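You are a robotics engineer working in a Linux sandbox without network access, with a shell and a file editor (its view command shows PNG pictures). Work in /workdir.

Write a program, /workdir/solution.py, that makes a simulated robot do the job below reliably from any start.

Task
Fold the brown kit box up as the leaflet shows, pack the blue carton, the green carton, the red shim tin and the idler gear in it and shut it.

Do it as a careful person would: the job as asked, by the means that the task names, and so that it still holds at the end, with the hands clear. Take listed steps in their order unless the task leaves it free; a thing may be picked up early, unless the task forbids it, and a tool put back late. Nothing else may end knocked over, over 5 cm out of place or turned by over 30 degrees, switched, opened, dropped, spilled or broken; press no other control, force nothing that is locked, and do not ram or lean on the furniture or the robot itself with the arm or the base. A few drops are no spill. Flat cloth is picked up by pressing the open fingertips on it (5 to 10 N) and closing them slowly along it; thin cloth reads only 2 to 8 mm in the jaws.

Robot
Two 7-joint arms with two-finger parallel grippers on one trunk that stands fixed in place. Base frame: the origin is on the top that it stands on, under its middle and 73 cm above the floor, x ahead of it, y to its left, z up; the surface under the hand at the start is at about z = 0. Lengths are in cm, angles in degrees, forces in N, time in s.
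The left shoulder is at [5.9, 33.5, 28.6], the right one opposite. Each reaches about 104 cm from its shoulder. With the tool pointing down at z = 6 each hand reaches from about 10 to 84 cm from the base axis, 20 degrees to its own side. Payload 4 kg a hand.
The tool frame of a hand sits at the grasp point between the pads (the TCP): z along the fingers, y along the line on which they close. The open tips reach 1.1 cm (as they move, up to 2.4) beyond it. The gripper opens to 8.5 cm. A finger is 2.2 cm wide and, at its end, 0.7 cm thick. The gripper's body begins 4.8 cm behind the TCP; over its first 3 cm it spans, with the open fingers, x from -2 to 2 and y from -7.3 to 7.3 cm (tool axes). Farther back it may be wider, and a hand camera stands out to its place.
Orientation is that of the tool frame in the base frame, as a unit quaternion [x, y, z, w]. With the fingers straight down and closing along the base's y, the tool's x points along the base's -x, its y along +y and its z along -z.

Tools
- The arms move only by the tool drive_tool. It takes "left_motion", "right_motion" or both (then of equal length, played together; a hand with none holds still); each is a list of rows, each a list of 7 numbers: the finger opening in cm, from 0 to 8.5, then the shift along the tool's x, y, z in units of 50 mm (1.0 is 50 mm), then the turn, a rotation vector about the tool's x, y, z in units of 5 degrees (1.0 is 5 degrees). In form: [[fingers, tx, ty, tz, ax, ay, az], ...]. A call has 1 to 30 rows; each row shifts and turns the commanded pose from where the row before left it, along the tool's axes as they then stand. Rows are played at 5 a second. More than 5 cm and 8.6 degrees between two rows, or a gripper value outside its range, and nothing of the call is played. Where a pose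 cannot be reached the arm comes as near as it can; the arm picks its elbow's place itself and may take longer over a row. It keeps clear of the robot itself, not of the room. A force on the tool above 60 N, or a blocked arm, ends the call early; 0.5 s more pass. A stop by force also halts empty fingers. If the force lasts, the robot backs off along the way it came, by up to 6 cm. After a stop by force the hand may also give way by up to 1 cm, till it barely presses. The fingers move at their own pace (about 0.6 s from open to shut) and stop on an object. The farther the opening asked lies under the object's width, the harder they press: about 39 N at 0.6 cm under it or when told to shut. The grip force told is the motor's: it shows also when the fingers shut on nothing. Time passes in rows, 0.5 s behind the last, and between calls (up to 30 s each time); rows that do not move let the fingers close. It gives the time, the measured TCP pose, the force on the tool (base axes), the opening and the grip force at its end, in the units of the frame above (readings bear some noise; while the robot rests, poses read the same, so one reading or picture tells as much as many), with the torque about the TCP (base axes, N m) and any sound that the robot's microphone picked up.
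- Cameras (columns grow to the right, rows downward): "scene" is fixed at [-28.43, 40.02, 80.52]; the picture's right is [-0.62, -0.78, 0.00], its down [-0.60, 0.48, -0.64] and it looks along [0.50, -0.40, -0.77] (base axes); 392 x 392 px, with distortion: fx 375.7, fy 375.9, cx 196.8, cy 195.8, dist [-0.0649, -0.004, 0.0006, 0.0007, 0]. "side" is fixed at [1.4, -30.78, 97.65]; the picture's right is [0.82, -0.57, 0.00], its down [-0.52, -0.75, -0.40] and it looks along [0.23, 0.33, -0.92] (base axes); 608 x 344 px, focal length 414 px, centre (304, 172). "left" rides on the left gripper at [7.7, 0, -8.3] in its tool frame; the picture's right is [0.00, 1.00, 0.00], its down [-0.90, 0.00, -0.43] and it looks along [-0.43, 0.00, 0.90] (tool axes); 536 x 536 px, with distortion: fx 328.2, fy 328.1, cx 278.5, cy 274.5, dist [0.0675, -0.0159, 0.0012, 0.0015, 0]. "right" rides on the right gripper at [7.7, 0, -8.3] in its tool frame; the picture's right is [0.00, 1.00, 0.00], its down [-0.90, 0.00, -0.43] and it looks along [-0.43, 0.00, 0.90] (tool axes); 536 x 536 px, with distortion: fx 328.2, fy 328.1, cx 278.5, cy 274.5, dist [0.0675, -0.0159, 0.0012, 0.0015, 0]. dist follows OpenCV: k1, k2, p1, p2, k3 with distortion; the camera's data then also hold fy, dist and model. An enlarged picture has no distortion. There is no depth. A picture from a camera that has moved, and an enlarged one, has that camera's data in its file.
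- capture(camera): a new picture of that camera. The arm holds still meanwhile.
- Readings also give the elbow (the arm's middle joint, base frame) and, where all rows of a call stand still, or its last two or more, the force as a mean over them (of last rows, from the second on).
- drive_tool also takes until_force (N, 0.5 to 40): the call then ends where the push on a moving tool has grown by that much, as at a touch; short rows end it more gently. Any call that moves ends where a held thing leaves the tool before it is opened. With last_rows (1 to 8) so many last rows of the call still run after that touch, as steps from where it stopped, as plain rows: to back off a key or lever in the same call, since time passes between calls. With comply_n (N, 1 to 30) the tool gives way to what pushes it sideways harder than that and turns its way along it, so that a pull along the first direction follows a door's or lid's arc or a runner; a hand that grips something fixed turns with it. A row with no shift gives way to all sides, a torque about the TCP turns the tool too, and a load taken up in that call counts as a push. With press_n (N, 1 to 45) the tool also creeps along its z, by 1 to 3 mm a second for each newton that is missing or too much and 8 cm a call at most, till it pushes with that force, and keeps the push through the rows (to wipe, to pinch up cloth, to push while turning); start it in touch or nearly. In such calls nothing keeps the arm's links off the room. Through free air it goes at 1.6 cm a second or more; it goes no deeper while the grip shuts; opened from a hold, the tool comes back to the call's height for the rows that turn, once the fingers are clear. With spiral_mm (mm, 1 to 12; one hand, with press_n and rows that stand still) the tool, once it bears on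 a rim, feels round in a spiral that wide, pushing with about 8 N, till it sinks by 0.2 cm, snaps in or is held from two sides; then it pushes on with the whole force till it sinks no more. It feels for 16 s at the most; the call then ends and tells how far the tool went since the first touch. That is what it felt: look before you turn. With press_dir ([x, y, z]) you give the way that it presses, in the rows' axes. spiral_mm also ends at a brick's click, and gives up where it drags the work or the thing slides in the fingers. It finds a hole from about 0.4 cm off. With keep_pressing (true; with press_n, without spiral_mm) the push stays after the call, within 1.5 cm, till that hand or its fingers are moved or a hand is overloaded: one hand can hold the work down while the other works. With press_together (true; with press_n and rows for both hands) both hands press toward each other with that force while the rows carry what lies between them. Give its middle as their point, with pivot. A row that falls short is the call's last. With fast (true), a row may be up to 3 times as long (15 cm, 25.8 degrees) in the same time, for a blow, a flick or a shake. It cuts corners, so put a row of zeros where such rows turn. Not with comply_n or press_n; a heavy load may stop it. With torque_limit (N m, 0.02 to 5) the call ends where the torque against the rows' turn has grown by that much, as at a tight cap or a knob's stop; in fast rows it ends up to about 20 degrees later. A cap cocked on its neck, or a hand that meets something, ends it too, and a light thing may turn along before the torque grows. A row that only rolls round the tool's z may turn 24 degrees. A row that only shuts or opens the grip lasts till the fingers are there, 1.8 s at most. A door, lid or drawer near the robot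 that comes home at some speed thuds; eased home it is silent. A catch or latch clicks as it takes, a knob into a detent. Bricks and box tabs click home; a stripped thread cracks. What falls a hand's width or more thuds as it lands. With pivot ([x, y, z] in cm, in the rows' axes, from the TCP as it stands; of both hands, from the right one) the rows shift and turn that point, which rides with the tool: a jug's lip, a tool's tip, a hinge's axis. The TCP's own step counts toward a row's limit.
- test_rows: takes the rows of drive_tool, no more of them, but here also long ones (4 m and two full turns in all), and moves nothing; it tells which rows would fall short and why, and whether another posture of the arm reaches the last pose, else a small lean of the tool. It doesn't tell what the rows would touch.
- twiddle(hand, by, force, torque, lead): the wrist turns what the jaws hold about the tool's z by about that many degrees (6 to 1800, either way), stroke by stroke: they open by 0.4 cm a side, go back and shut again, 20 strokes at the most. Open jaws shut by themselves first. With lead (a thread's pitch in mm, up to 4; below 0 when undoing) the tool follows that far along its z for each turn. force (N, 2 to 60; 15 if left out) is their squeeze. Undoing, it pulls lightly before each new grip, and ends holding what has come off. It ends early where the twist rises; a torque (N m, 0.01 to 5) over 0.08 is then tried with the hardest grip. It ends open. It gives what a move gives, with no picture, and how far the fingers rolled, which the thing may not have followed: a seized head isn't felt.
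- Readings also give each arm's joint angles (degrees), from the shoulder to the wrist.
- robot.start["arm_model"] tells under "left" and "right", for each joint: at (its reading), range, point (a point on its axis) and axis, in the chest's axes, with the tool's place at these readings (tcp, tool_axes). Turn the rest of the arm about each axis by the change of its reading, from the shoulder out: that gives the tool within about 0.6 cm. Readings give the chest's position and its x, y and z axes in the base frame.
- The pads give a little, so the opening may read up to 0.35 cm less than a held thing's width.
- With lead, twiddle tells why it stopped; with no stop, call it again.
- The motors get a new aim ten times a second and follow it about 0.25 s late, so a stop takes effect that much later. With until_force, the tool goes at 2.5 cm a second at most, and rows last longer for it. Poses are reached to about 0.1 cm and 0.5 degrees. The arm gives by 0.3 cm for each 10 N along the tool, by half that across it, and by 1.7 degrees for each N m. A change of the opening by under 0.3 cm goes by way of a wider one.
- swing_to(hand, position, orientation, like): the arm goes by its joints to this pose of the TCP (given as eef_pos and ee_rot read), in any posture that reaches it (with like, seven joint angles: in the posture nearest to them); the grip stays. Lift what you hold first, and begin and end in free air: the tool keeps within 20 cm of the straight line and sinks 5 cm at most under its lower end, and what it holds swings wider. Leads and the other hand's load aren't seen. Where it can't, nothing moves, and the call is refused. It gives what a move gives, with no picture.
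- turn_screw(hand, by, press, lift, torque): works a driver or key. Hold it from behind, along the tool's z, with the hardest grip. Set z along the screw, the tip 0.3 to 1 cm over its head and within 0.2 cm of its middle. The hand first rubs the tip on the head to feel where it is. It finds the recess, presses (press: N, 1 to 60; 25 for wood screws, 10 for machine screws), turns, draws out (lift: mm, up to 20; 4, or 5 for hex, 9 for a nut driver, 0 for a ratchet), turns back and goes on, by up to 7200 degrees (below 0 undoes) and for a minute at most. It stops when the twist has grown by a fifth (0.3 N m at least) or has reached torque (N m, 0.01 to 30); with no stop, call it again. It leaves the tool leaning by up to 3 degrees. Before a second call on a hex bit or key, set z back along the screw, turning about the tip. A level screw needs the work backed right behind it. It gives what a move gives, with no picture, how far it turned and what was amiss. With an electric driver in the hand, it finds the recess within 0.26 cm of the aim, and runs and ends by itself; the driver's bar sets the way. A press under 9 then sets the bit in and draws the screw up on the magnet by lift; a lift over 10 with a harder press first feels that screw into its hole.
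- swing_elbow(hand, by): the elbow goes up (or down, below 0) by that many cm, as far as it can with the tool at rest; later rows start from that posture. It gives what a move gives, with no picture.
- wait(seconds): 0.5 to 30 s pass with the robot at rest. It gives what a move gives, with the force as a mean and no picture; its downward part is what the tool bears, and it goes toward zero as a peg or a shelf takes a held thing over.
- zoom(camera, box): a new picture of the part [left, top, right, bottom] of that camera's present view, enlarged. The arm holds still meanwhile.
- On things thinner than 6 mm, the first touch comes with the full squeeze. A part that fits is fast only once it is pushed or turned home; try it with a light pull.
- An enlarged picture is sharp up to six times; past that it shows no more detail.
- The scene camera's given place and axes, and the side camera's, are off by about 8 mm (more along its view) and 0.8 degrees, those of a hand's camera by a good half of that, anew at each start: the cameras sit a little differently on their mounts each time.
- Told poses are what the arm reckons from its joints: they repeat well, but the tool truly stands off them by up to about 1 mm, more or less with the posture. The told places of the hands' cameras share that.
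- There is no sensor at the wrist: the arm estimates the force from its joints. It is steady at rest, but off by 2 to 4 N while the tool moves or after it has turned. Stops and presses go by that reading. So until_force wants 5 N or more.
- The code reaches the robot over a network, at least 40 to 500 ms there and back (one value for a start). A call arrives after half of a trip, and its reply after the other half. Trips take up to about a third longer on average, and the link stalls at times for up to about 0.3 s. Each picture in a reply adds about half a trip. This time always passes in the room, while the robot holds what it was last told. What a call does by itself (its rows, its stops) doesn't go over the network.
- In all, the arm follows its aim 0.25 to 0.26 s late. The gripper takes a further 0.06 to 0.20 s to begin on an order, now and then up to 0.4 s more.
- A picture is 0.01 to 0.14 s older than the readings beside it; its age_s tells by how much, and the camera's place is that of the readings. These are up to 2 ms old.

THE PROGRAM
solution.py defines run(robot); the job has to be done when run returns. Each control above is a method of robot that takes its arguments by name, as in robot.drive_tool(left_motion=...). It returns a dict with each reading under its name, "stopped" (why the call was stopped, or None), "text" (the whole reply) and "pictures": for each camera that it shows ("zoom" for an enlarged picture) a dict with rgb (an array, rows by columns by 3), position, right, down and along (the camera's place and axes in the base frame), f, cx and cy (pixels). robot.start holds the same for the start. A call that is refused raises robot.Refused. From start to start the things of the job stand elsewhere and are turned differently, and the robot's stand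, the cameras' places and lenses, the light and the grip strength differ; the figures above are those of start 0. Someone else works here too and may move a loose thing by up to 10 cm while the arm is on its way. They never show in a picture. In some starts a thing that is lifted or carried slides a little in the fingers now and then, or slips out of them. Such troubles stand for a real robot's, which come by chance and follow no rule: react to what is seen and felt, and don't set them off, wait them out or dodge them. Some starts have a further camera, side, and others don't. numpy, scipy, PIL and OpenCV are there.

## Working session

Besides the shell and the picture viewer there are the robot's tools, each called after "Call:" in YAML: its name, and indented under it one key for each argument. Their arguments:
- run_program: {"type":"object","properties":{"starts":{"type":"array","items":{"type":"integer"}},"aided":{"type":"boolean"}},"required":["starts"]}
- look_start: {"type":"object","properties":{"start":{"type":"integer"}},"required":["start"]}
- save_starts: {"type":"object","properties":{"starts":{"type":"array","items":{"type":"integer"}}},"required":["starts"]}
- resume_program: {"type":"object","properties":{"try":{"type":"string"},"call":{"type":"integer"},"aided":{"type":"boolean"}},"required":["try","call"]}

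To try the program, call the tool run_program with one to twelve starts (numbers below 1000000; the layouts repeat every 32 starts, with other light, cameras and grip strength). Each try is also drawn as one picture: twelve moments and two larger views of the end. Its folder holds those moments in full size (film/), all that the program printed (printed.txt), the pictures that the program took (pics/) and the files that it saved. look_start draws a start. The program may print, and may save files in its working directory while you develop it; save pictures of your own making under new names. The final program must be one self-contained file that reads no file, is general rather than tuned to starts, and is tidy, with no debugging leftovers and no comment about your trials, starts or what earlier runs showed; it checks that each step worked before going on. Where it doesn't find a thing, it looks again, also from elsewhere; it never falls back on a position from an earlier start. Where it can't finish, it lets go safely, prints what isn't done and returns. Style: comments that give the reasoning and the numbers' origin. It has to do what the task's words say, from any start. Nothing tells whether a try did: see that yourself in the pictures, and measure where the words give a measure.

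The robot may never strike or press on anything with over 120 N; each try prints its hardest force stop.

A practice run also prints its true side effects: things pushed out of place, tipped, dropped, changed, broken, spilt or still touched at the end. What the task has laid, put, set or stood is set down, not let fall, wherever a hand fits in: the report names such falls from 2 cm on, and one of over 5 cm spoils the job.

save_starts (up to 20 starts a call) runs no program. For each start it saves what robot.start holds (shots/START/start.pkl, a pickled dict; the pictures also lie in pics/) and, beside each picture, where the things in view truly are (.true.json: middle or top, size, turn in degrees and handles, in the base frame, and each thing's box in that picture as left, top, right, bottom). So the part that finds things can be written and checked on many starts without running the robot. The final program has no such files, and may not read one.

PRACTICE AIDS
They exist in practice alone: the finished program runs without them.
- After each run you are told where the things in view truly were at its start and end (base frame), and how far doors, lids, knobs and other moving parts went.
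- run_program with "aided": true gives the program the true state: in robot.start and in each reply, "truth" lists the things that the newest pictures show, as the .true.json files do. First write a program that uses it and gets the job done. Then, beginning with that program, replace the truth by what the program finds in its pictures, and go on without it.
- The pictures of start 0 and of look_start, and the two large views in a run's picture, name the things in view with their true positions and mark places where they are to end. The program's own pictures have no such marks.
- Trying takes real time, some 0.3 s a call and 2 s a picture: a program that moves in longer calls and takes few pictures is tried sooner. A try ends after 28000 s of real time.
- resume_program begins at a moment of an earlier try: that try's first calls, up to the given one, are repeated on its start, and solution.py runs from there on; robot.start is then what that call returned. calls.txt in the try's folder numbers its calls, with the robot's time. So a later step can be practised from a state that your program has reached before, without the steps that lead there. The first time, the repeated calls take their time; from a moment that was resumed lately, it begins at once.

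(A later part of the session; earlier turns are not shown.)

View /workdir/v/a.png

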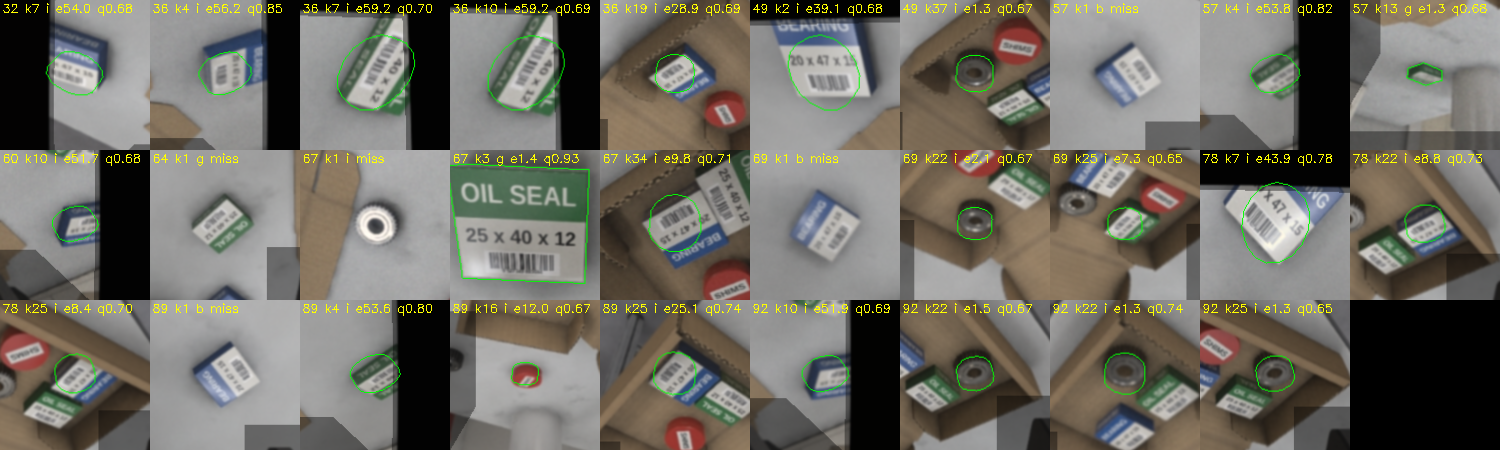

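```bash
cd /workdir && cat src/1_base.py && cat src/2_model.py
```

```text
"""Fold the brown kit box from its flat blank, pack four parts in it and shut it.

The leaflet's order is kept: sides up, front ears in, front wall up and its inner wall
rolled into the slots, back ears in, back wall and lid up, wings and flap in; then the parts
go in and the lid is tucked shut.  Mostly one hand holds the box while the other folds.

Creased card springs back to a little over half of the angle it was bent to, so each panel
that has to stand by itself is bent far past a right angle.  Only the lid's flap is left
springy: its push against the front wall is what keeps the lid shut.

Between steps both hand cameras look at the box, and a hinged model of it is fitted to its
outline.  That gives the place for the next step and shows whether the last one worked.

Units are cm, degrees, N and s.  The box frame has its origin under the middle of the
bottom, X toward the front wall, Y to the left.  A side s is +1 (left) or -1 (right).
"""
import itertools
import re
from collections import namedtuple

import cv2
import numpy as np
from scipy import ndimage
from scipy.optimize import least_squares
from scipy.spatial.transform import Rotation

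LEFT, RIGHT = 1, -1
SIDES = (LEFT, RIGHT)
HAND = {LEFT: "left", RIGHT: "right"}


class Trouble(Exception):
    """A step did not go as planned; it may be tried again."""


class OutOfReach(Trouble):
    """No hand can take a part the way that was asked."""


class GiveUp(Exception):
    """The job cannot be finished."""


# ---------------------------------------------------------------- geometry

def vec(*values):
    return np.array(values, float)


def sin(degrees):
    return np.sin(np.radians(degrees))


def cos(degrees):
    return np.cos(np.radians(degrees))


def polar(radius, degrees):
    return radius * vec(cos(degrees), sin(degrees))


def bearing(v):
    return np.degrees(np.arctan2(v[1], v[0]))


def wrap(degrees):
    return (degrees + 180) % 360 - 180


def turn(axis, degrees):
    """Rotation matrix about the axis 'x', 'y' or 'z'."""
    i, j = {"x": (1, 2), "y": (2, 0), "z": (0, 1)}[axis]
    R = np.eye(3)
    R[i, i] = R[j, j] = cos(degrees)
    R[i, j], R[j, i] = -sin(degrees), sin(degrees)
    return R


def down(yaw=0, x=0, y=0):
    """Fingers down, the camera toward `yaw`, the wrist leaning toward +X and +Y by x and y."""
    return turn("x", -y) @ turn("y", x) @ turn("z", yaw) @ np.diag([1.0, -1.0, -1.0])


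# The fingertips, from the gripper's data and from touching the table with them.
OPEN = 8.5
PAD = 0.65          # a pad's thickness, so half that of the shut fingers
HALF_WIDTH = 1.1    # half a finger's width


def tip_reach(gap):
    """How far the tips stand beyond the TCP: they swing forward as they close."""
    return np.interp(gap, [1, 3, 4, 5, 6, 7, 8, 8.5], [2.39, 2.33, 2.22, 2.07, 1.87, 1.61, 1.29, 1.1])


def hand_room(way, points):
    """The least distance of the points from the open fingers, their links, and the body with its camera."""
    low = np.array([(-1.1, -5.3, -1.5), (-2, -7.3, -8), (-5.4, -4, -30)])
    high = np.array([(1.1, 5.3, 2.1), (2, 7.3, -1.5), (10, 4, -6.3)])
    local = ((points - way.p) @ way.R)[:, None]
    return np.linalg.norm(local - np.clip(local, low, high), axis=2).min()


# A waypoint: TCP, tool axes, finger opening, and the longest row on the way there.
Way = namedtuple("Way", "p R gap step", defaults=(4.5,))


class Frame(namedtuple("Frame", "x y heading")):
    """A place and a heading on the table."""

    def world(self, points):
        return np.asarray(points, float) @ turn("z", self.heading).T + (self.x, self.y, 0)

    def local(self, points):
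        return (np.asarray(points, float) - (self.x, self.y, 0)) @ turn("z", self.heading)

    def toward(self, other, share):
        """The frame that lies this share of the way to another."""
        return Frame(*(self + share * vec(other.x - self.x, other.y - self.y, wrap(other.heading - self.heading))))

    def way(self, point, R, gap=0.0, step=4.5, at=(0, 0)):
        """The waypoint that brings the fingertips' spot `at` (tool x, y) to `point`."""
        R = turn("z", self.heading) @ R
        return Way(self.world(point) - R @ vec(*at, tip_reach(gap)), R, gap, step)


TABLE = Frame(0, 0, 0)


# ---------------------------------------------------------------- arms

class Chain:
    """One arm's kinematics, from the model that the robot gives of itself."""

    def __init__(self, start, hand):
        model, chest = start["arm_model"][hand], vec(*start["chest position"])
        self.at = vec(*model["at"])
        self.points = np.array(model["point"]) + chest
        self.axes = np.array(model["axis"], float)
        self.axes /= np.linalg.norm(self.axes, axis=1, keepdims=True)
        self.tcp, self.tool = vec(*model["tcp"]) + chest, np.array(model["tool_axes"]).T
        self.shoulder = self.points[1]
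        self.hand_length = np.linalg.norm(self.points[5] - self.tcp)

    def wrist(self, way):
        return way.p - self.hand_length * way.R[:, 2]

    def span(self, way):
        """From shoulder to wrist; the elbow's range keeps it between 24.5 and 71."""
        return np.linalg.norm(self.wrist(way) - self.shoulder)

    def forward(self, joints):
        """TCP, tool axes, and each joint's point and axis at these joint angles."""
        R, shift, points, axes = np.eye(3), np.zeros(3), [], []
        turns = Rotation.from_rotvec(self.axes * np.radians(joints - self.at)[:, None]).as_matrix()
        for point, axis, Q in zip(self.points, self.axes, turns):
            points.append(R @ point + shift)
            axes.append(R @ axis)
            shift, R = R @ (point - Q @ point) + shift, R @ Q
        return R @ self.tcp + shift, R @ self.tool, np.array(points), np.array(axes)

    def posture(self, way):
        """Joint angles for a waypoint with the elbow straight up (third joint at zero)."""
        joints = vec(-bearing(self.wrist(way) - self.shoulder), 25, 0, 100, 0, 55, 0)
        for _ in range(60):
            p, R, points, axes = self.forward(joints)
            error = np.r_[(way.p - p) / self.hand_length,
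                          Rotation.from_matrix(way.R @ R.T).as_rotvec(), -np.radians(joints[2])]
            J = np.r_[np.cross(axes, p - points).T / self.hand_length, axes.T, np.eye(7)[2:3]]
            change = np.linalg.solve(J.T @ J + 1e-4 * np.eye(7), J.T @ error)
            largest = np.abs(change).max()
            if largest < 1e-3:
                break
            joints += np.degrees(change) * min(1, 0.4 / largest)
        return wrap(joints)


class Arms:
    """Drives the hands through absolute waypoints, keeping track of their commanded poses."""

    def __init__(self, robot):
        self.robot, self.reading, self.clicks = robot, robot.start, 0
        self.chain = {s: Chain(robot.start, HAND[s]) for s in SIDES}
        self.aim = {s: Way(*self.pose(s), min(self.gap(s), OPEN)) for s in SIDES}

    def pose(self, s):
        return (vec(*self.reading[HAND[s] + "_eef_pos"]),
                Rotation.from_quat(self.reading[HAND[s] + "_ee_rot"]).as_matrix())

    def gap(self, s):
        return self.reading[HAND[s] + "_finger_gap"]

    def sync(self):
        """Take the measured poses for the commanded ones: true in free air and after a stop."""
        self.aim = {s: Way(*self.pose(s), self.aim[s].gap) for s in SIDES}

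    def call(self, control, **arguments):
        try:
            reply = getattr(self.robot, control)(**arguments)
        except self.robot.Refused as refusal:
            raise Trouble(f"{control} was refused: {refusal}") from None
        if "left_eef_pos" in reply:
            self.reading = reply
        self.clicks += str(reply.get("heard", "")).count("click")
        return reply

    @staticmethod
    def rows(start, end, count):
        """`count` equal rows for a straight move between two waypoints."""
        twist = Rotation.from_matrix(start.R.T @ end.R).as_rotvec() / count
        rows = []
        for i in range(count):
            R = start.R @ Rotation.from_rotvec(twist * i).as_matrix()
            gap = np.clip(start.gap + (end.gap - start.gap) * (i + 1) / count, 0, OPEN)
            rows.append(np.r_[gap, R.T @ (end.p - start.p) / count / 5, np.degrees(twist) / 5].tolist())
        return rows

    @staticmethod
    def row_count(start, end):
        angle = np.degrees(Rotation.from_matrix(start.R.T @ end.R).magnitude())
        return int(np.ceil(max(np.linalg.norm(end.p - start.p) / end.step, angle / 8.4, 1) - 1e-6))

    def move(self, paths, wait=0.0, **options):
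        """Play {side: waypoints}; the hands reach their n-th waypoints together."""
        rows, stage, aim = {s: [] for s in paths}, [], dict(self.aim)
        for i in range(max(map(len, paths.values())) + round(wait * 5)):
            goal = {s: path[min(i, len(path) - 1)] for s, path in paths.items()}
            count = max(self.row_count(aim[s], goal[s]) for s in paths)
            for s in paths:
                rows[s] += self.rows(aim[s], goal[s], count)
            stage += [i] * count
            aim.update(goal)
        for first in range(0, len(stage), 30):
            motions = {HAND[s] + "_motion": rows[s][first:first + 30] for s in paths}
            reply = self.call("drive_tool", **motions, **options)
            why = reply["stopped"] or ("out of reach" in reply["text"] and "a pose is out of reach")
            if not why:
                continue
            told = re.search(r"row (\d+)", reply["stopped"] or reply["text"])
            row = min(first + (int(told[1]) if told else 30), len(stage)) - 1
            for s in paths:
                self.aim[s] = self.aim[s]._replace(gap=rows[s][row][0])
            self.sync()
            if "left the tool" in why:
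                # Card that yields between the fingers also ends a call this way, so go on:
                # the finger gap tells the caller whether something is really lost.
                rest = {s: path[min(stage[row], len(path) - 1):] for s, path in paths.items()}
                self.move(rest, wait, **options)
            elif "as was asked" not in why:
                raise Trouble(why)
            return
        self.aim = aim

    def grip(self, s, gap=0.0):
        """Open or shut one hand where it stands; gives the opening that it reaches."""
        self.move({s: [self.aim[s]._replace(gap=gap)]}, wait=0.2)
        return self.gap(s)

    def above(self, s, height):
        """The waypoint straight above a hand's commanded pose."""
        return self.aim[s]._replace(p=self.aim[s].p + (0, 0, height), step=4.5)

    def can_reach(self, s, path):
        rows = [self.rows(a, b, 1)[0] for a, b in zip([self.aim[s]] + path, path)]
        return "fall short" not in self.call("test_rows", **{HAND[s] + "_motion": rows})["text"]

    def swing(self, s, way):
        self.call("swing_to", hand=HAND[s], position=way.p.tolist(),
                  orientation=Rotation.from_matrix(way.R).as_quat().tolist(),
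                  like=self.chain[s].posture(way).tolist())
        self.sync()

    def park(self, paths):
        """Move to rest in free air.  Elbows wander during rows, so set them upright again."""
        self.move(paths, wait=0.2)
        for s, path in paths.items():
            drift = self.chain[s].posture(path[-1]) - self.reading[HAND[s] + "_joint angles"]
            if np.abs(drift).max() > 20:
                self.swing(s, path[-1])


# ---------------------------------------------------------------- the box and the parts

# Creases and panel widths, measured on rectified pictures of the flat blank.
CARD = 0.3
WALL_X, WALL_Y, WALL = 6.9, 9.15, 4.3   # the bottom's half length and width, a wall's height
EAR_X = 6.6                             # the ears' creases
TOP_X, INNER_X, END_X = 11.25, 11.9, 16.2   # the front wall's two top creases and its cut end
LID, FLAP = 12.8, 3.4                   # lengths of the lid and of its flap
WING_Y = 8.7                            # the wings' creases
DOUBLE_X = 6.6                          # middle of the finished, three-ply front wall


def mirrored(*half):
    return [*half, *((x, -y) for x, y in reversed(half))]


# Each panel: its parent, its crease's distance from the middle, the bearing in which it
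# lies beyond that crease, and its outline on the flat blank.
PANELS = {
    "bottom": (None, 0, 0, mirrored((WALL_X, WALL_Y), (-WALL_X, WALL_Y))),
    "front": ("bottom", WALL_X, 0, mirrored((TOP_X, 9.25), (WALL_X, 9.25))),
    "top": ("front", TOP_X, 0, mirrored((INNER_X, 8.95), (TOP_X, 8.95))),
    "inner": ("top", INNER_X, 0, mirrored((END_X, 8.65), (INNER_X, 8.95))),
    "back": ("bottom", WALL_X, 180, mirrored((-WALL_X, 9.2), (-11.2, 9.2))),
    "lid": ("back", 11.2, 180, mirrored((-11.2, 8.75), (-24, 8.75))),
    "flap": ("lid", 24, 180, mirrored((-24, 8.4), (-26.2, 8.3), (-27.4, 7.4))),
}
for side in SIDES:
    PANELS.update({(name, side): (*hinge, [(x, side * y) for x, y in outline]) for name, *hinge, outline in (
        ("side", "bottom", WALL_Y, side * 90, [(6.65, WALL_Y), (6.65, 13.45), (-6.65, 13.45), (-6.65, WALL_Y)]),
        ("front ear", ("side", side), EAR_X, 0, [(6.6, 9.5), (12.2, 9.5), (12.2, 12.3), (10.2, 13.3), (6.6, 13.3)]),
        ("back ear", ("side", side), EAR_X, 180, [(-6.6, 9.5), (-11.7, 9.5), (-11.7, 12.3), (-9.7, 13.3), (-6.6, 13.3)]),
        ("wing", "lid", WING_Y, side * 90, [(-11.9, WING_Y), (-13.4, 11), (-15.8, 12.15), (-22.1, 12.15), (-23.4, WING_Y)]),
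    )})

FRONT = ["front", "top", "inner"]
LID_PARTS = ["back", "lid", "flap", ("wing", LEFT), ("wing", RIGHT)]

# The shapes in which the card comes to rest when a crease has been worked on.
SHAPES = {
    "front": [dict(zip(FRONT + [("side", LEFT), ("side", RIGHT)], angles))
              for angles in ((0, 30, 40), (51, 56, 48), (90, 80, 99, 90, 90))],
    "back": [dict(zip(LID_PARTS, angles))
             for angles in ((38, 5), (38, 5, 45, 96, 96), (40, 47, 50, 96, 96), (87, 94, 85, 95, 95))],
}
for side in SIDES:
    SHAPES["side", side] = [{("side", side): 87, ("front ear", side): -35, ("back ear", side): -35}]
    SHAPES.update({(ear, side): [{(ear, side): 88}] for ear in ("front ear", "back ear")})


def slabs(box, angles):
    """Each panel's corners on the table, as [outer face, inner face], for the creases' angles."""
    placed, corners = {None: (turn("z", box.heading), vec(box.x, box.y, CARD / 2))}, {}
    for name, (parent, distance, toward, outline) in PANELS.items():
        R, shift = placed[parent]
        fold = turn("z", toward) @ turn("y", -angles.get(name, 0)) @ turn("z", -toward)
        crease = vec(*polar(distance, toward), 0)
        R, shift = placed[name] = R @ fold, shift + R @ (crease - fold @ crease)
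        corners[name] = np.array([[(x, y, z) for x, y in outline] for z in (-CARD / 2, CARD / 2)]) @ R.T + shift
    return corners


# Size (length, width, height) and whether the part is round.
PARTS = {
    "blue carton": ((5.0, 5.0, 2.0), False),
    "green carton": ((5.2, 4.4, 1.8), False),
    "red shim tin": ((4.8, 4.8, 1.8), True),
    "idler gear": ((4.1, 4.1, 1.7), True),
}

# Where the box is worked on.  The trunk's bracket ends at x = 7; the table may end at
# x = 35, or the leaflet rise from x = 43; and a wrist cannot come within 25 cm of its shoulder.
FLAT_PLACE = Frame(22.5, 0, 0)      # a hand still fits beyond the flat front end
LID_PLACE = Frame(31.5, 0, 0)       # the hands reach the back ears and the upright lid
PACK_PLACE = Frame(30.5, 0, 0)      # the open lid hangs over none of the parts
SHUT_PLACE = Frame(30.5, -1.5, 20)  # turned, so that hands pass both the leaflet and the trunk
```

```bash
cd /workdir && cat src/3_eyes.py && cat dev/eyes_truth.py && cat dev/dbg.py && cat mk
```

```text
# ---------------------------------------------------------------- seeing

def morph(mask, operation, size):
    kernel = cv2.getStructuringElement(cv2.MORPH_ELLIPSE, (int(size) | 1,) * 2)
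    return cv2.morphologyEx(mask.astype(np.uint8), operation, kernel) > 0


def signed_distance(mask):
    """Each pixel's distance from the mask's edge, negative inside."""
    inside, outside = (cv2.distanceTransform(m.astype(np.uint8), cv2.DIST_L2, 5) for m in (mask, ~mask))
    return np.where(mask, 0.5 - inside, outside - 0.5).clip(-99, 99)


def sample(image, pixels):
    return ndimage.map_coordinates(image, pixels[:, ::-1].T, order=1, mode="nearest")


def along_edges(corners, count):
    """Points along the sides of a polygon, or of several stacked ones."""
    return np.linspace(corners, np.roll(corners, 1, -2), count, endpoint=False).reshape(-1, 3)


def climb(score, start, steps, levels):
    """Pattern search: take any of the steps that raises the score; when none does, halve them."""
    best, value, steps = vec(*start), score(start), np.array(steps, float)
    for _ in range(levels):
        before = None
        while value != before:
            before = value
            for step in np.r_[steps, -steps]:
                if (trial := score(best + step)) > value:
                    best, value = best + step, trial
        steps /= 2
    return value, best


class View:
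    """One picture of a hand camera, freed of its distortion and its colour cast."""

    # What the open fingers cover, with a margin: the right half, in focal lengths from the centre.
    FINGERS = [(0, 0.62), (0.42, 0.62), (0.28, 0.38), (0.28, 0.09), (0.56, 0.09), (1, 0.5), (1, 1), (0, 1)]
    TRUNK = [[(*polar(6.3, a), z) for a in range(0, 360, 20) for z in (0, 4.5)],
             list(itertools.product((-7, 7.5), (-4.5, 4.5), (4, 12)))]

    def __init__(self, picture, mount):
        self.mount = mount  # the camera's shift and turn from its told place, shared by its views
        self.position = vec(*picture["position"])
        self.axes = np.array([picture[axis] for axis in ("right", "down", "along")])
        self.f, self.centre = picture["f"], vec(picture["cx"], picture["cy"])
        given, ideal = (np.array([[self.f, 0, self.centre[0]], [0, fy, self.centre[1]], [0, 0, 1]])
                        for fy in (picture.get("fy", self.f), self.f))
        dist = vec(*picture.get("dist", [0] * 5))
        rgb = cv2.undistort(picture["rgb"], given, dist, None, ideal)
        self.shape = rgb.shape[:2]

        frame = cv2.undistort(np.ones(self.shape, np.uint8), given, dist, None, ideal)
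        hidden = 1 - cv2.erode(frame, np.ones((11, 11)), borderValue=0)
        cv2.fillPoly(hidden, [np.int32(self.centre + self.f * np.array(self.FINGERS) * (s, 1)) for s in SIDES], 1)
        self.hidden = (hidden | self.draw(self.TRUNK)) > 0

        # In logarithms shade only adds to `light`, and a colour cast only shifts the two tints.
        # The cast is that of the commonest tint near neutral: the grey table's.
        r, g, b = np.log(cv2.GaussianBlur(np.float32(rgb), (0, 0), 0.8) + 4).transpose(2, 0, 1)
        self.light, warm, green = (r + g + b) / 3, r - b, g - (r + b) / 2
        grey = ~self.hidden & (abs(warm) < 0.3) & (abs(green) < 0.15)
        grey &= abs(warm - np.percentile(warm[grey], 25)) < 0.12
        grey &= self.light >= np.median(self.light[grey])
        self.warm, self.green = warm - np.median(warm[grey]), green - np.median(green[grey])
        self.light -= np.median(self.light[grey])

        # Card is 0.37 warmer than the table, and up to 0.55 in the shade.
        card = (self.warm > 0.18) & (self.warm < 0.75) & (abs(self.green - 0.1 * self.warm) < 0.13)
        self.card = morph(morph(card, cv2.MORPH_CLOSE, 5), cv2.MORPH_OPEN, 3)
        self.card_edge = signed_distance(self.card)
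        self.card_votes = self.votes(self.card)[::2, ::2].copy()
        self.contrast = np.hypot(*np.gradient(self.light))

    def camera(self):
        """The camera's corrected place and axes."""
        return (self.position + self.mount[:3] @ self.axes,
                cv2.Rodrigues(np.radians(self.mount[3:]))[0].T @ self.axes)

    def project(self, points):
        """The points' pixels, and how many pixels a centimetre covers at each."""
        position, axes = self.camera()
        local = (np.asarray(points, float).reshape(-1, 3) - position) @ axes.T
        scale = self.f / np.maximum(local[:, 2], 1)
        return self.centre + local[:, :2] * scale[:, None], scale

    def on_level(self, pixel, z):
        """Where a pixel's ray comes down to the height z."""
        position, axes = self.camera()
        ray = vec(*(pixel - self.centre) / self.f, 1) @ axes
        return position + ray * (z - position[2]) / min(ray[2], -0.01)

    def draw(self, bodies, shrink=1):
        """The mask of convex bodies, each given by its corners."""
        mask = np.zeros([-(-n // shrink) for n in self.shape], np.uint8)
        for corners in bodies:
            cv2.fillConvexPoly(mask, cv2.convexHull(np.int32(self.project(corners)[0] * 8 / shrink)), 1, shift=3)
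        return mask

    def votes(self, mask):
        """+1 where a pixel speaks for a body, -1 where against it, 0 where it cannot tell."""
        return np.float32(np.where(mask, 1, -1) * ~self.hidden)

    def tally(self, votes, bodies):
        """The sum of the votes that the bodies cover."""
        mask = self.draw(bodies, round(self.shape[0] / len(votes)))
        return cv2.mean(votes, mask)[0] * cv2.countNonZero(mask)


def box_state(values, angles, creases):
    """Place and angles for a list of x, y, heading and the angles of these creases."""
    stops = {"front": 91, "back": 91, "lid": 97}  # on the ears, and on the flap's end
    changed = {crease: np.clip(value, -60, stops.get(crease, 120)) for crease, value in zip(creases, values[3:])}
    return Frame(*values[:3]), {**angles, **changed}


def settle_box(views, guesses, creases):
    """Roughly: the (place, angles) near one of the guesses in which the box covers the card best."""
    def search(box, angles, free, levels):
        def score(values):
            bodies = slabs(*box_state(values, angles, free)).values()
            return sum(view.tally(view.card_votes, bodies) for view in views)

        # Besides single steps: a turn about the lid, and bend passed on from one crease to the next.
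        single = np.diag([2, 2, 8] + [16] * len(free))
        swivel = np.r_[polar(1.5, box.heading + 90), 6, np.zeros(len(free))]
        value, best = climb(score, [*box, *(angles[c] for c in free)],
                            [*single, swivel, *(single[3:-1] - single[4:])], levels)
        return value, box_state(best, angles, free)

    placed = sorted((search(*guess, [], 2) for guess in guesses), key=lambda result: -result[0])
    return max((search(*guess, creases, 4) for _, guess in placed[:2]), key=lambda result: result[0])[1]


def fit_box(views, box, angles, creases, mounts=()):
    """Finely: lay the model's outline on the card's edge, and correct the cameras' `mounts` too.

    Gives the place, the angles, and the share of the outline that lies within 0.3 cm of the edge.
    """
    def state(values):
        for mount, correction in zip(mounts, values[3 + len(creases):].reshape(-1, 6)):
            mount[:] = correction
        return box_state(values, angles, creases)

    def edge_points(values):
        return np.concatenate([along_edges(slab, 10) for slab in slabs(*state(values)).values()])

    def outlines(values):
        points, bodies = edge_points(values), slabs(*state(values)).values()
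        for view in views:
            pixels = view.project(points)[0]
            depth = -sample(signed_distance(morph(view.draw(bodies), cv2.MORPH_CLOSE, 9)), pixels)
            yield view, (depth < 1.2) & (sample(np.float32(view.hidden), pixels) == 0)

    def misses(values, chosen):
        points = edge_points(values)
        projected = [(view, *view.project(points[on])) for view, on in chosen]
        return np.concatenate([sample(view.card_edge, pixels) / scale for view, pixels, scale in projected])

    start = values = np.concatenate([box, [angles[c] for c in creases], *mounts])
    # Weak springs to the first guess hold what the pictures leave open.
    springs = np.r_[[0.01] * 3, [0.01] * len(creases), [0.15] * 6 * len(mounts)]
    for tolerance in (0.4, 0.15, 0.1):
        chosen = list(outlines(values))
        values = least_squares(lambda v: np.r_[tolerance * np.arctan(misses(v, chosen) / tolerance), springs * (v - start)],
                               values, x_scale="jac", ftol=1e-4, max_nfev=15).x
    found = abs(misses(values, outlines(values))) < 0.3
    return *state(values), found.sum() / max(len(found), 100)


def ear_angle(views, box, angles, ear):
    """A folded ear stands against card, so it is placed by the contrast along its cut edges."""
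    def support(angle):
        points = along_edges(slabs(box, {**angles, ear: angle})[ear].mean(0), 12)
        return sum(sample(edges, view.project(points)[0]).mean() for view, edges in images)

    images = [(view, cv2.GaussianBlur(np.minimum(view.contrast, 0.06), (0, 0), 1.5)) for view in views]
    return max(range(-60, 122, 2), key=support)


def part_body(name, place):
    (length, width, height), is_round = PARTS[name]
    outline = ([polar(length / 2, a) for a in range(0, 360, 24)] if is_round
               else list(itertools.product((-length / 2, length / 2), (-width / 2, width / 2))))
    return place.world([(*point, z) for point in outline for z in (0, height)])


def label_body(name, place):
    """A carton's white label: its top, but for a band of 42 per cent along one long side."""
    (length, width, height), _ = PARTS[name]
    return place.world([(x, y, height) for x in (-length / 2, length / 2) for y in (-width / 2, 0.08 * width)])


def spot_parts(view):
    """{name: (certainty, place)} for the parts that lie in full view.

    Cartons and tin are known by their colours.  The gear is as grey as the table and now
    darker, now brighter, so it is known by its fine pattern, once the printed parts are ruled out.
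    """
    tint = np.hypot(view.warm, 1.5 * view.green)
    pattern = morph(view.contrast > 0.035, cv2.MORPH_CLOSE, 9)
    ground = view.card | ((tint < 0.15) & (view.light > -0.5))
    colours = {"blue carton": view.warm < -0.25,
               "green carton": (view.green > 0.12) & (view.green > view.warm),
               "red shim tin": (view.green < -0.15) & (view.warm > 0.35),
               "idler gear": pattern & (tint < 0.2) & ~view.card}
    taken, found = view.hidden.copy(), {}
    for name, colour in colours.items():
        is_round = PARTS[name][1]
        mask = morph(colour & ~taken, cv2.MORPH_CLOSE, 7)
        mask = morph(ndimage.binary_fill_holes(mask), cv2.MORPH_OPEN, 13) if is_round else morph(mask, cv2.MORPH_OPEN, 3)
        count, blobs, stats, middles = cv2.connectedComponentsWithStats(np.uint8(mask))
        for i in range(1, count):
            middle = view.on_level(middles[i], 1)
            area = view.draw([part_body(name, Frame(*middle[:2], 0))]).sum()
            on_table = -9 < middle[0] < 52 and abs(middle[1]) < 56
            if not (on_table and area > 500 and (0.6 if is_round else 0.15) < stats[i, cv2.CC_STAT_AREA] / area < 1.8):
                continue
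            certainty, place = fit_part(view, name, middle, mask, pattern | mask)
            body = view.draw([part_body(name, place)]) > 0
            around = morph(body, cv2.MORPH_DILATE, 0.8 * area ** 0.5) & ~body
            if (view.hidden[body].mean() < 0.1 and ground[around].mean() > 0.3
                    and certainty > found.get(name, (0.65,))[0]):
                found[name] = certainty, place
        if name in found:
            taken |= morph(view.draw([part_body(name, found[name][1])]), cv2.MORPH_DILATE, 7)
    return found


def fit_part(view, name, near, colour, solid):
    """Lay a part's model on the masks of its colour and of anything solid: (overlap, place)."""
    is_round = PARTS[name][1]
    (column, row), reach = np.int32(view.project(near)[0][0]), int(7 * view.project(near)[1][0])
    window = np.s_[max(row - reach, 0):row + reach, max(column - reach, 0):column + reach]
    colour_votes, solid_votes = view.votes(colour)[window], view.votes(solid)[window]

    def masks(values):
        body = view.draw([part_body(name, Frame(*values))])[window]
        return body, body if is_round else body & ~view.draw([label_body(name, Frame(*values))])[window]

    def score(values):
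        body, painted = masks(values)
        return (painted * colour_votes).sum() + (0 if is_round else 0.5 * (body * solid_votes).sum())

    steps = np.diag([0.8, 0.8, 16])[:2 if is_round else 3]
    rough = [climb(score, (*near[:2], heading), steps, 2) for heading in range(0, 360, 360 if is_round else 60)]
    _, best = climb(score, max(rough, key=lambda result: result[0])[1], steps / 4, 3)
    body, painted = (mask > 0 for mask in masks(best))
    seen = colour[window] & morph(body, cv2.MORPH_DILATE, reach / 3)
    return (seen & painted).sum() / max((seen | painted).sum(), 1), Frame(*best)


class Eyes:
    def __init__(s,arms): s.arms=arms; s.parts={}; s.angles={}; s.box=None
    def upd(s):
        s.box,s.angles,s.parts=truth_state()
    def shoot(s,tag,cams=('left','right')):
        P={c:s.arms.call('capture',camera=c)['pictures'][c] for c in cams}; keep(tag,P); s.upd()
    def survey(s):
        for k in SIDES: s.arms.swing(k,TABLE.way((28,k*20,24),down(-k*25),OPEN))
        s.shoot('survey',('left','right','scene'))
        s.arms.park({k:[station(FLAT_PLACE,k)] for k in SIDES}); s.shoot('first')
    def measure(s,near,creases): s.shoot('look')
    def find_part(s,n): return s.parts[n]
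    def pinpoint(s,n,k,src):
        old=s.parts[n]; s.shoot('pin_'+n.split()[0],(HAND[k],)); p=s.parts[n]
        if np.hypot(p.x-src.x,p.y-src.y)>2: raise Trouble('moved')
        return p._replace(heading=src.heading+(0 if PARTS[n][1] else (p.heading-old.heading+45)%90-45))


# ======== debug layer
import pickle, time, traceback
def print(*a):
    with open('log.txt','a') as fh: fh.write(' '.join(str(x) for x in a)+'\n')
def f(v,n=1): return str(np.round(np.array(v,float),n).tolist()).replace(', ',',').replace('.0,',',').replace('.0]',']')
TR={}; SEEN={}; G={'n':0,'t':0,'call':0,'w0':time.time()}
NAMES={'front wall':'front','wall top':'top','inner wall':'inner','back wall':'back','lid':'lid','lid flap':'flap'}
for k_,w_ in((1,'right'),(-1,'left')):
    NAMES.update({w_+' side':('side',k_),w_+' front ear':('front ear',k_),w_+' back ear':('back ear',k_),w_+' lid wing':('wing',k_)})
def short(k): return k if isinstance(k,str) else ''.join(w[0] for w in k[0].split())+'+-'[k[1]<0]
def absorb(r):
    for t in r.get('truth') or []: TR[t['name'].replace('brown kit box','').strip() or 'box']=t
def truth_state():
    b=TR['box']
    return (Frame(*b['centre'][:2],wrap(b['yaw']-90)),{v:TR.get(k,{}).get('now',0) for k,v in NAMES.items()},
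            {n:Frame(*TR[n]['centre'][:2],TR[n]['yaw']) for n in PARTS if n in TR})
def keep(tag,P):
    G['n']+=1
    if FAKE: return
    Q={c:{k:(cv2.imencode('.png',v)[1] if k=='rgb' else v) for k,v in p.items()} for c,p in P.items()}
    T=None
    if TR: b,a,p=truth_state(); T=(tuple(b),a,{k:tuple(v) for k,v in p.items()},dict(TR))
    pickle.dump((Q,T),open(f"k{G['n']:02d}_{tag}.pkl",'wb'))
def state(tag):
    o=''
    if TR:
        b,a,P=truth_state()
        for n,p in P.items():
            if n in SEEN and np.hypot(p.x-SEEN[n].x,p.y-SEEN[n].y)>2.2: tag+=f' [{n[0]}{f(b.local((p.x,p.y,0))[:2] if np.hypot(p.x-b.x,p.y-b.y)<9 else p[:2])}]'
            SEEN[n]=p
        o=f(b)+' '+' '.join(f'{short(k)}={v:.0f}' for k,v in a.items() if abs(v-SEEN.get(k,0))>1.5 and not SEEN.update({k:v}))
    print(f"#{G['call']} t{G['t']:.0f} {tag}",o)
FAKE=False; VERBOSE=set(); G['in']=[]
_call=Arms.call
def call(self,control,**kw):
    r=_call(self,control,**kw); absorb(r); G['call']+=1; G['t']=r.get('t',G['t'])
    if r.get('stopped'): print('   STOP',G['call'],str(r['stopped'])[:120])
    for l in r['text'].split('\n'):
        if 'out of reach' in l or 'heard' in l: print('   NOTE',G['call'],l[:170])
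    if control=='drive_tool' and VERBOSE&set(G['in']):
        b=G['job'].box
        state('  . '+' '.join(f"{HAND[s][0]}{f(b.local(self.pose(s)[0]+self.pose(s)[1][:,2]*2.39))}F{f(r[HAND[s]+'_ft_force'],0)}g{self.gap(s)}" for s in SIDES if HAND[s]+'_motion' in kw))
    return r
Arms.call=call
def traced(fn):
    def g(*a,**k):
        G['in'].append(fn.__name__)
        try: return fn(*a,**k)
        finally:
            G['in'].pop(); G.setdefault('did',[]).append(fn.__name__)
            if fn.__name__ in('look','raise_lid','fold_wing'): state(','.join(x for x in G.pop('did') if x!='look'))
    return g
for n_ in 'drag raise_side fold_ear roll_front catch_front lock_front carry raise_lid fold_wing fold_flap shut_lid'.split(): globals()[n_]=traced(globals()[n_])
Job.look=traced(Job.look); Job.transfer=traced(Job.transfer)
_init=Job.__init__
def init(self,robot): G['job']=self; _init(self,robot)
Job.__init__=init
_run=run
def run(robot):
    absorb(robot.start)
    try: (globals().get('experiment') or _run)(robot)
    except GiveUp as e: print("GIVEUP",e)
    except Exception: print(traceback.format_exc()[-900:].replace("  File","  file"))
    state('end'); print('wall',round(time.time()-G['w0']))

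def rep(tag=''):
    a=G['job'].arms; b=G['job'].box; r=a.reading
    state(f'{tag} '+' '.join(f"{HAND[s][0]}{f(b.local(a.pose(s)[0]+a.pose(s)[1][:,2]*2.39),2)}F{f(r[HAND[s]+'_ft_force'],0)}g{a.gap(s)}" for s in SIDES))
def snap(p,size=20,cam='scene'):
    a=G['job'].arms; c=a.call('capture',camera=cam)['pictures'][cam]
    d=G['job'].box.world(p)-c['position']; z=d@c['along']; u=c['cx']+c['f']*(d@c['right'])/z; v=c['cy']+c['f']*(d@c['down'])/z; h=size/2*c['f']/z
    H,W=c['rgb'].shape[:2]
    try: a.call('zoom',camera=cam,box=[int(max(u-h,0)),int(max(v-h,0)),int(min(u+h,W)),int(min(v+h,H))])
    except Trouble as e: print(e)
def begin(robot):
    if 'arm_model' not in robot.start: robot.start['arm_model']=ARM_MODEL
    j=Job(robot); j.eyes.upd()
    for s in SIDES:
        if j.arms.reading[HAND[s]+'_finger_force']>10: j.arms.aim[s]=j.arms.aim[s]._replace(gap=0)
    return j,j.arms,j.box
ARM_MODEL={'left': {'at': [27.89, 25.01, 56.83, 81.3, -20.82, 84.7, -151.73], 'range': [[-175.0, 175.0], [-126.0, 126.0], [-175.0, 175.0], [2.0, 145.0], [-175.0, 175.0], [-117.0, 117.0], [-175.0, 175.0]], 'point': [[6.0, 33.0, -12.83], [6.25, 33.48, 0.0], [14.41, 29.88, 19.07], [22.54, 25.18, 37.91], [41.07, 34.49, 35.77], [50.37, 39.47, 34.8], [50.39, 39.46, 18.06]], 'axis': [[0.0, 0.0, -1.0], [0.4678, 0.8838, 0.0], [0.3737, -0.1978, 0.9062], [-0.4145, 0.8384, 0.3539], [0.8768, 0.4721, -0.0916], [-0.4741, 0.8805, 0.0], [0.0008, 0.0004, -1.0]], 'slides': [False, False, False, False, False, False, False], 'tcp': [50.4, 39.47, 3.85], 'tool_axes': [[-1.0, -0.0005, -0.0008], [-0.0005, 1.0, 0.0004], [0.0008, 0.0004, -1.0]]}, 'right': {'at': [38.06, 18.11, -6.31, 89.7, 2.06, 72.3, 135.31], 'range': [[-175.0, 175.0], [-126.0, 126.0], [-175.0, 175.0], [2.0, 145.0], [-175.0, 175.0], [-117.0, 117.0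], [-175.0, 175.0]], 'point': [[6.0, -33.0, -12.83], [6.33, -33.42, 0.0], [11.87, -29.89, 20.0], [16.58, -25.41, 40.02], [30.25, -10.99, 33.71], [37.42, -3.88, 30.49], [37.41, -3.86, 13.74]], 'axis': [[0.0, 0.0, 1.0], [-0.6165, 0.7874, 0.0], [-0.2447, -0.1916, -0.9505], [-0.6949, 0.7183, 0.0341], [-0.6774, -0.6699, 0.3039], [-0.7032, 0.711, -0.0002], [-0.0002, 0.0, 1.0]], 'slides': [False, False, False, False, False, False, False], 'tcp': [37.41, -3.86, -0.46], 'tool_axes': [[-1.0, 0.0002, -0.0002], [0.0002, 1.0, 0.0], [0.0002, 0.0, -1.0]]}}

def once():
    _a=Job.achieve
    Job.achieve=lambda s,w,a,d,c=(),tries=1:_a(s,w,a,d,c,tries if tries>4 else (1 if 'lock' in w else 2))

def split(n=1):
    _m=Arms.move
    def move(self,paths,wait=0.,**o):
        N=max(map(len,paths.values()))
        for i in range(0,N,n): _m(self,{s:p[i:i+n] or p[-1:] for s,p in paths.items()},wait*(i+n>=N),**o)
    Arms.move=move
#!/bin/bash
# mk [truth|eyes] [extra]
E=dev/eyes_truth.py; [ "$1" = eyes ] && E=src/3_eyes.py
cat src/1_base.py src/2_model.py $E src/4_job.py src/5_run.py dev/dbg.py $2 > solution.py && python3 -m py_compile solution.py
```

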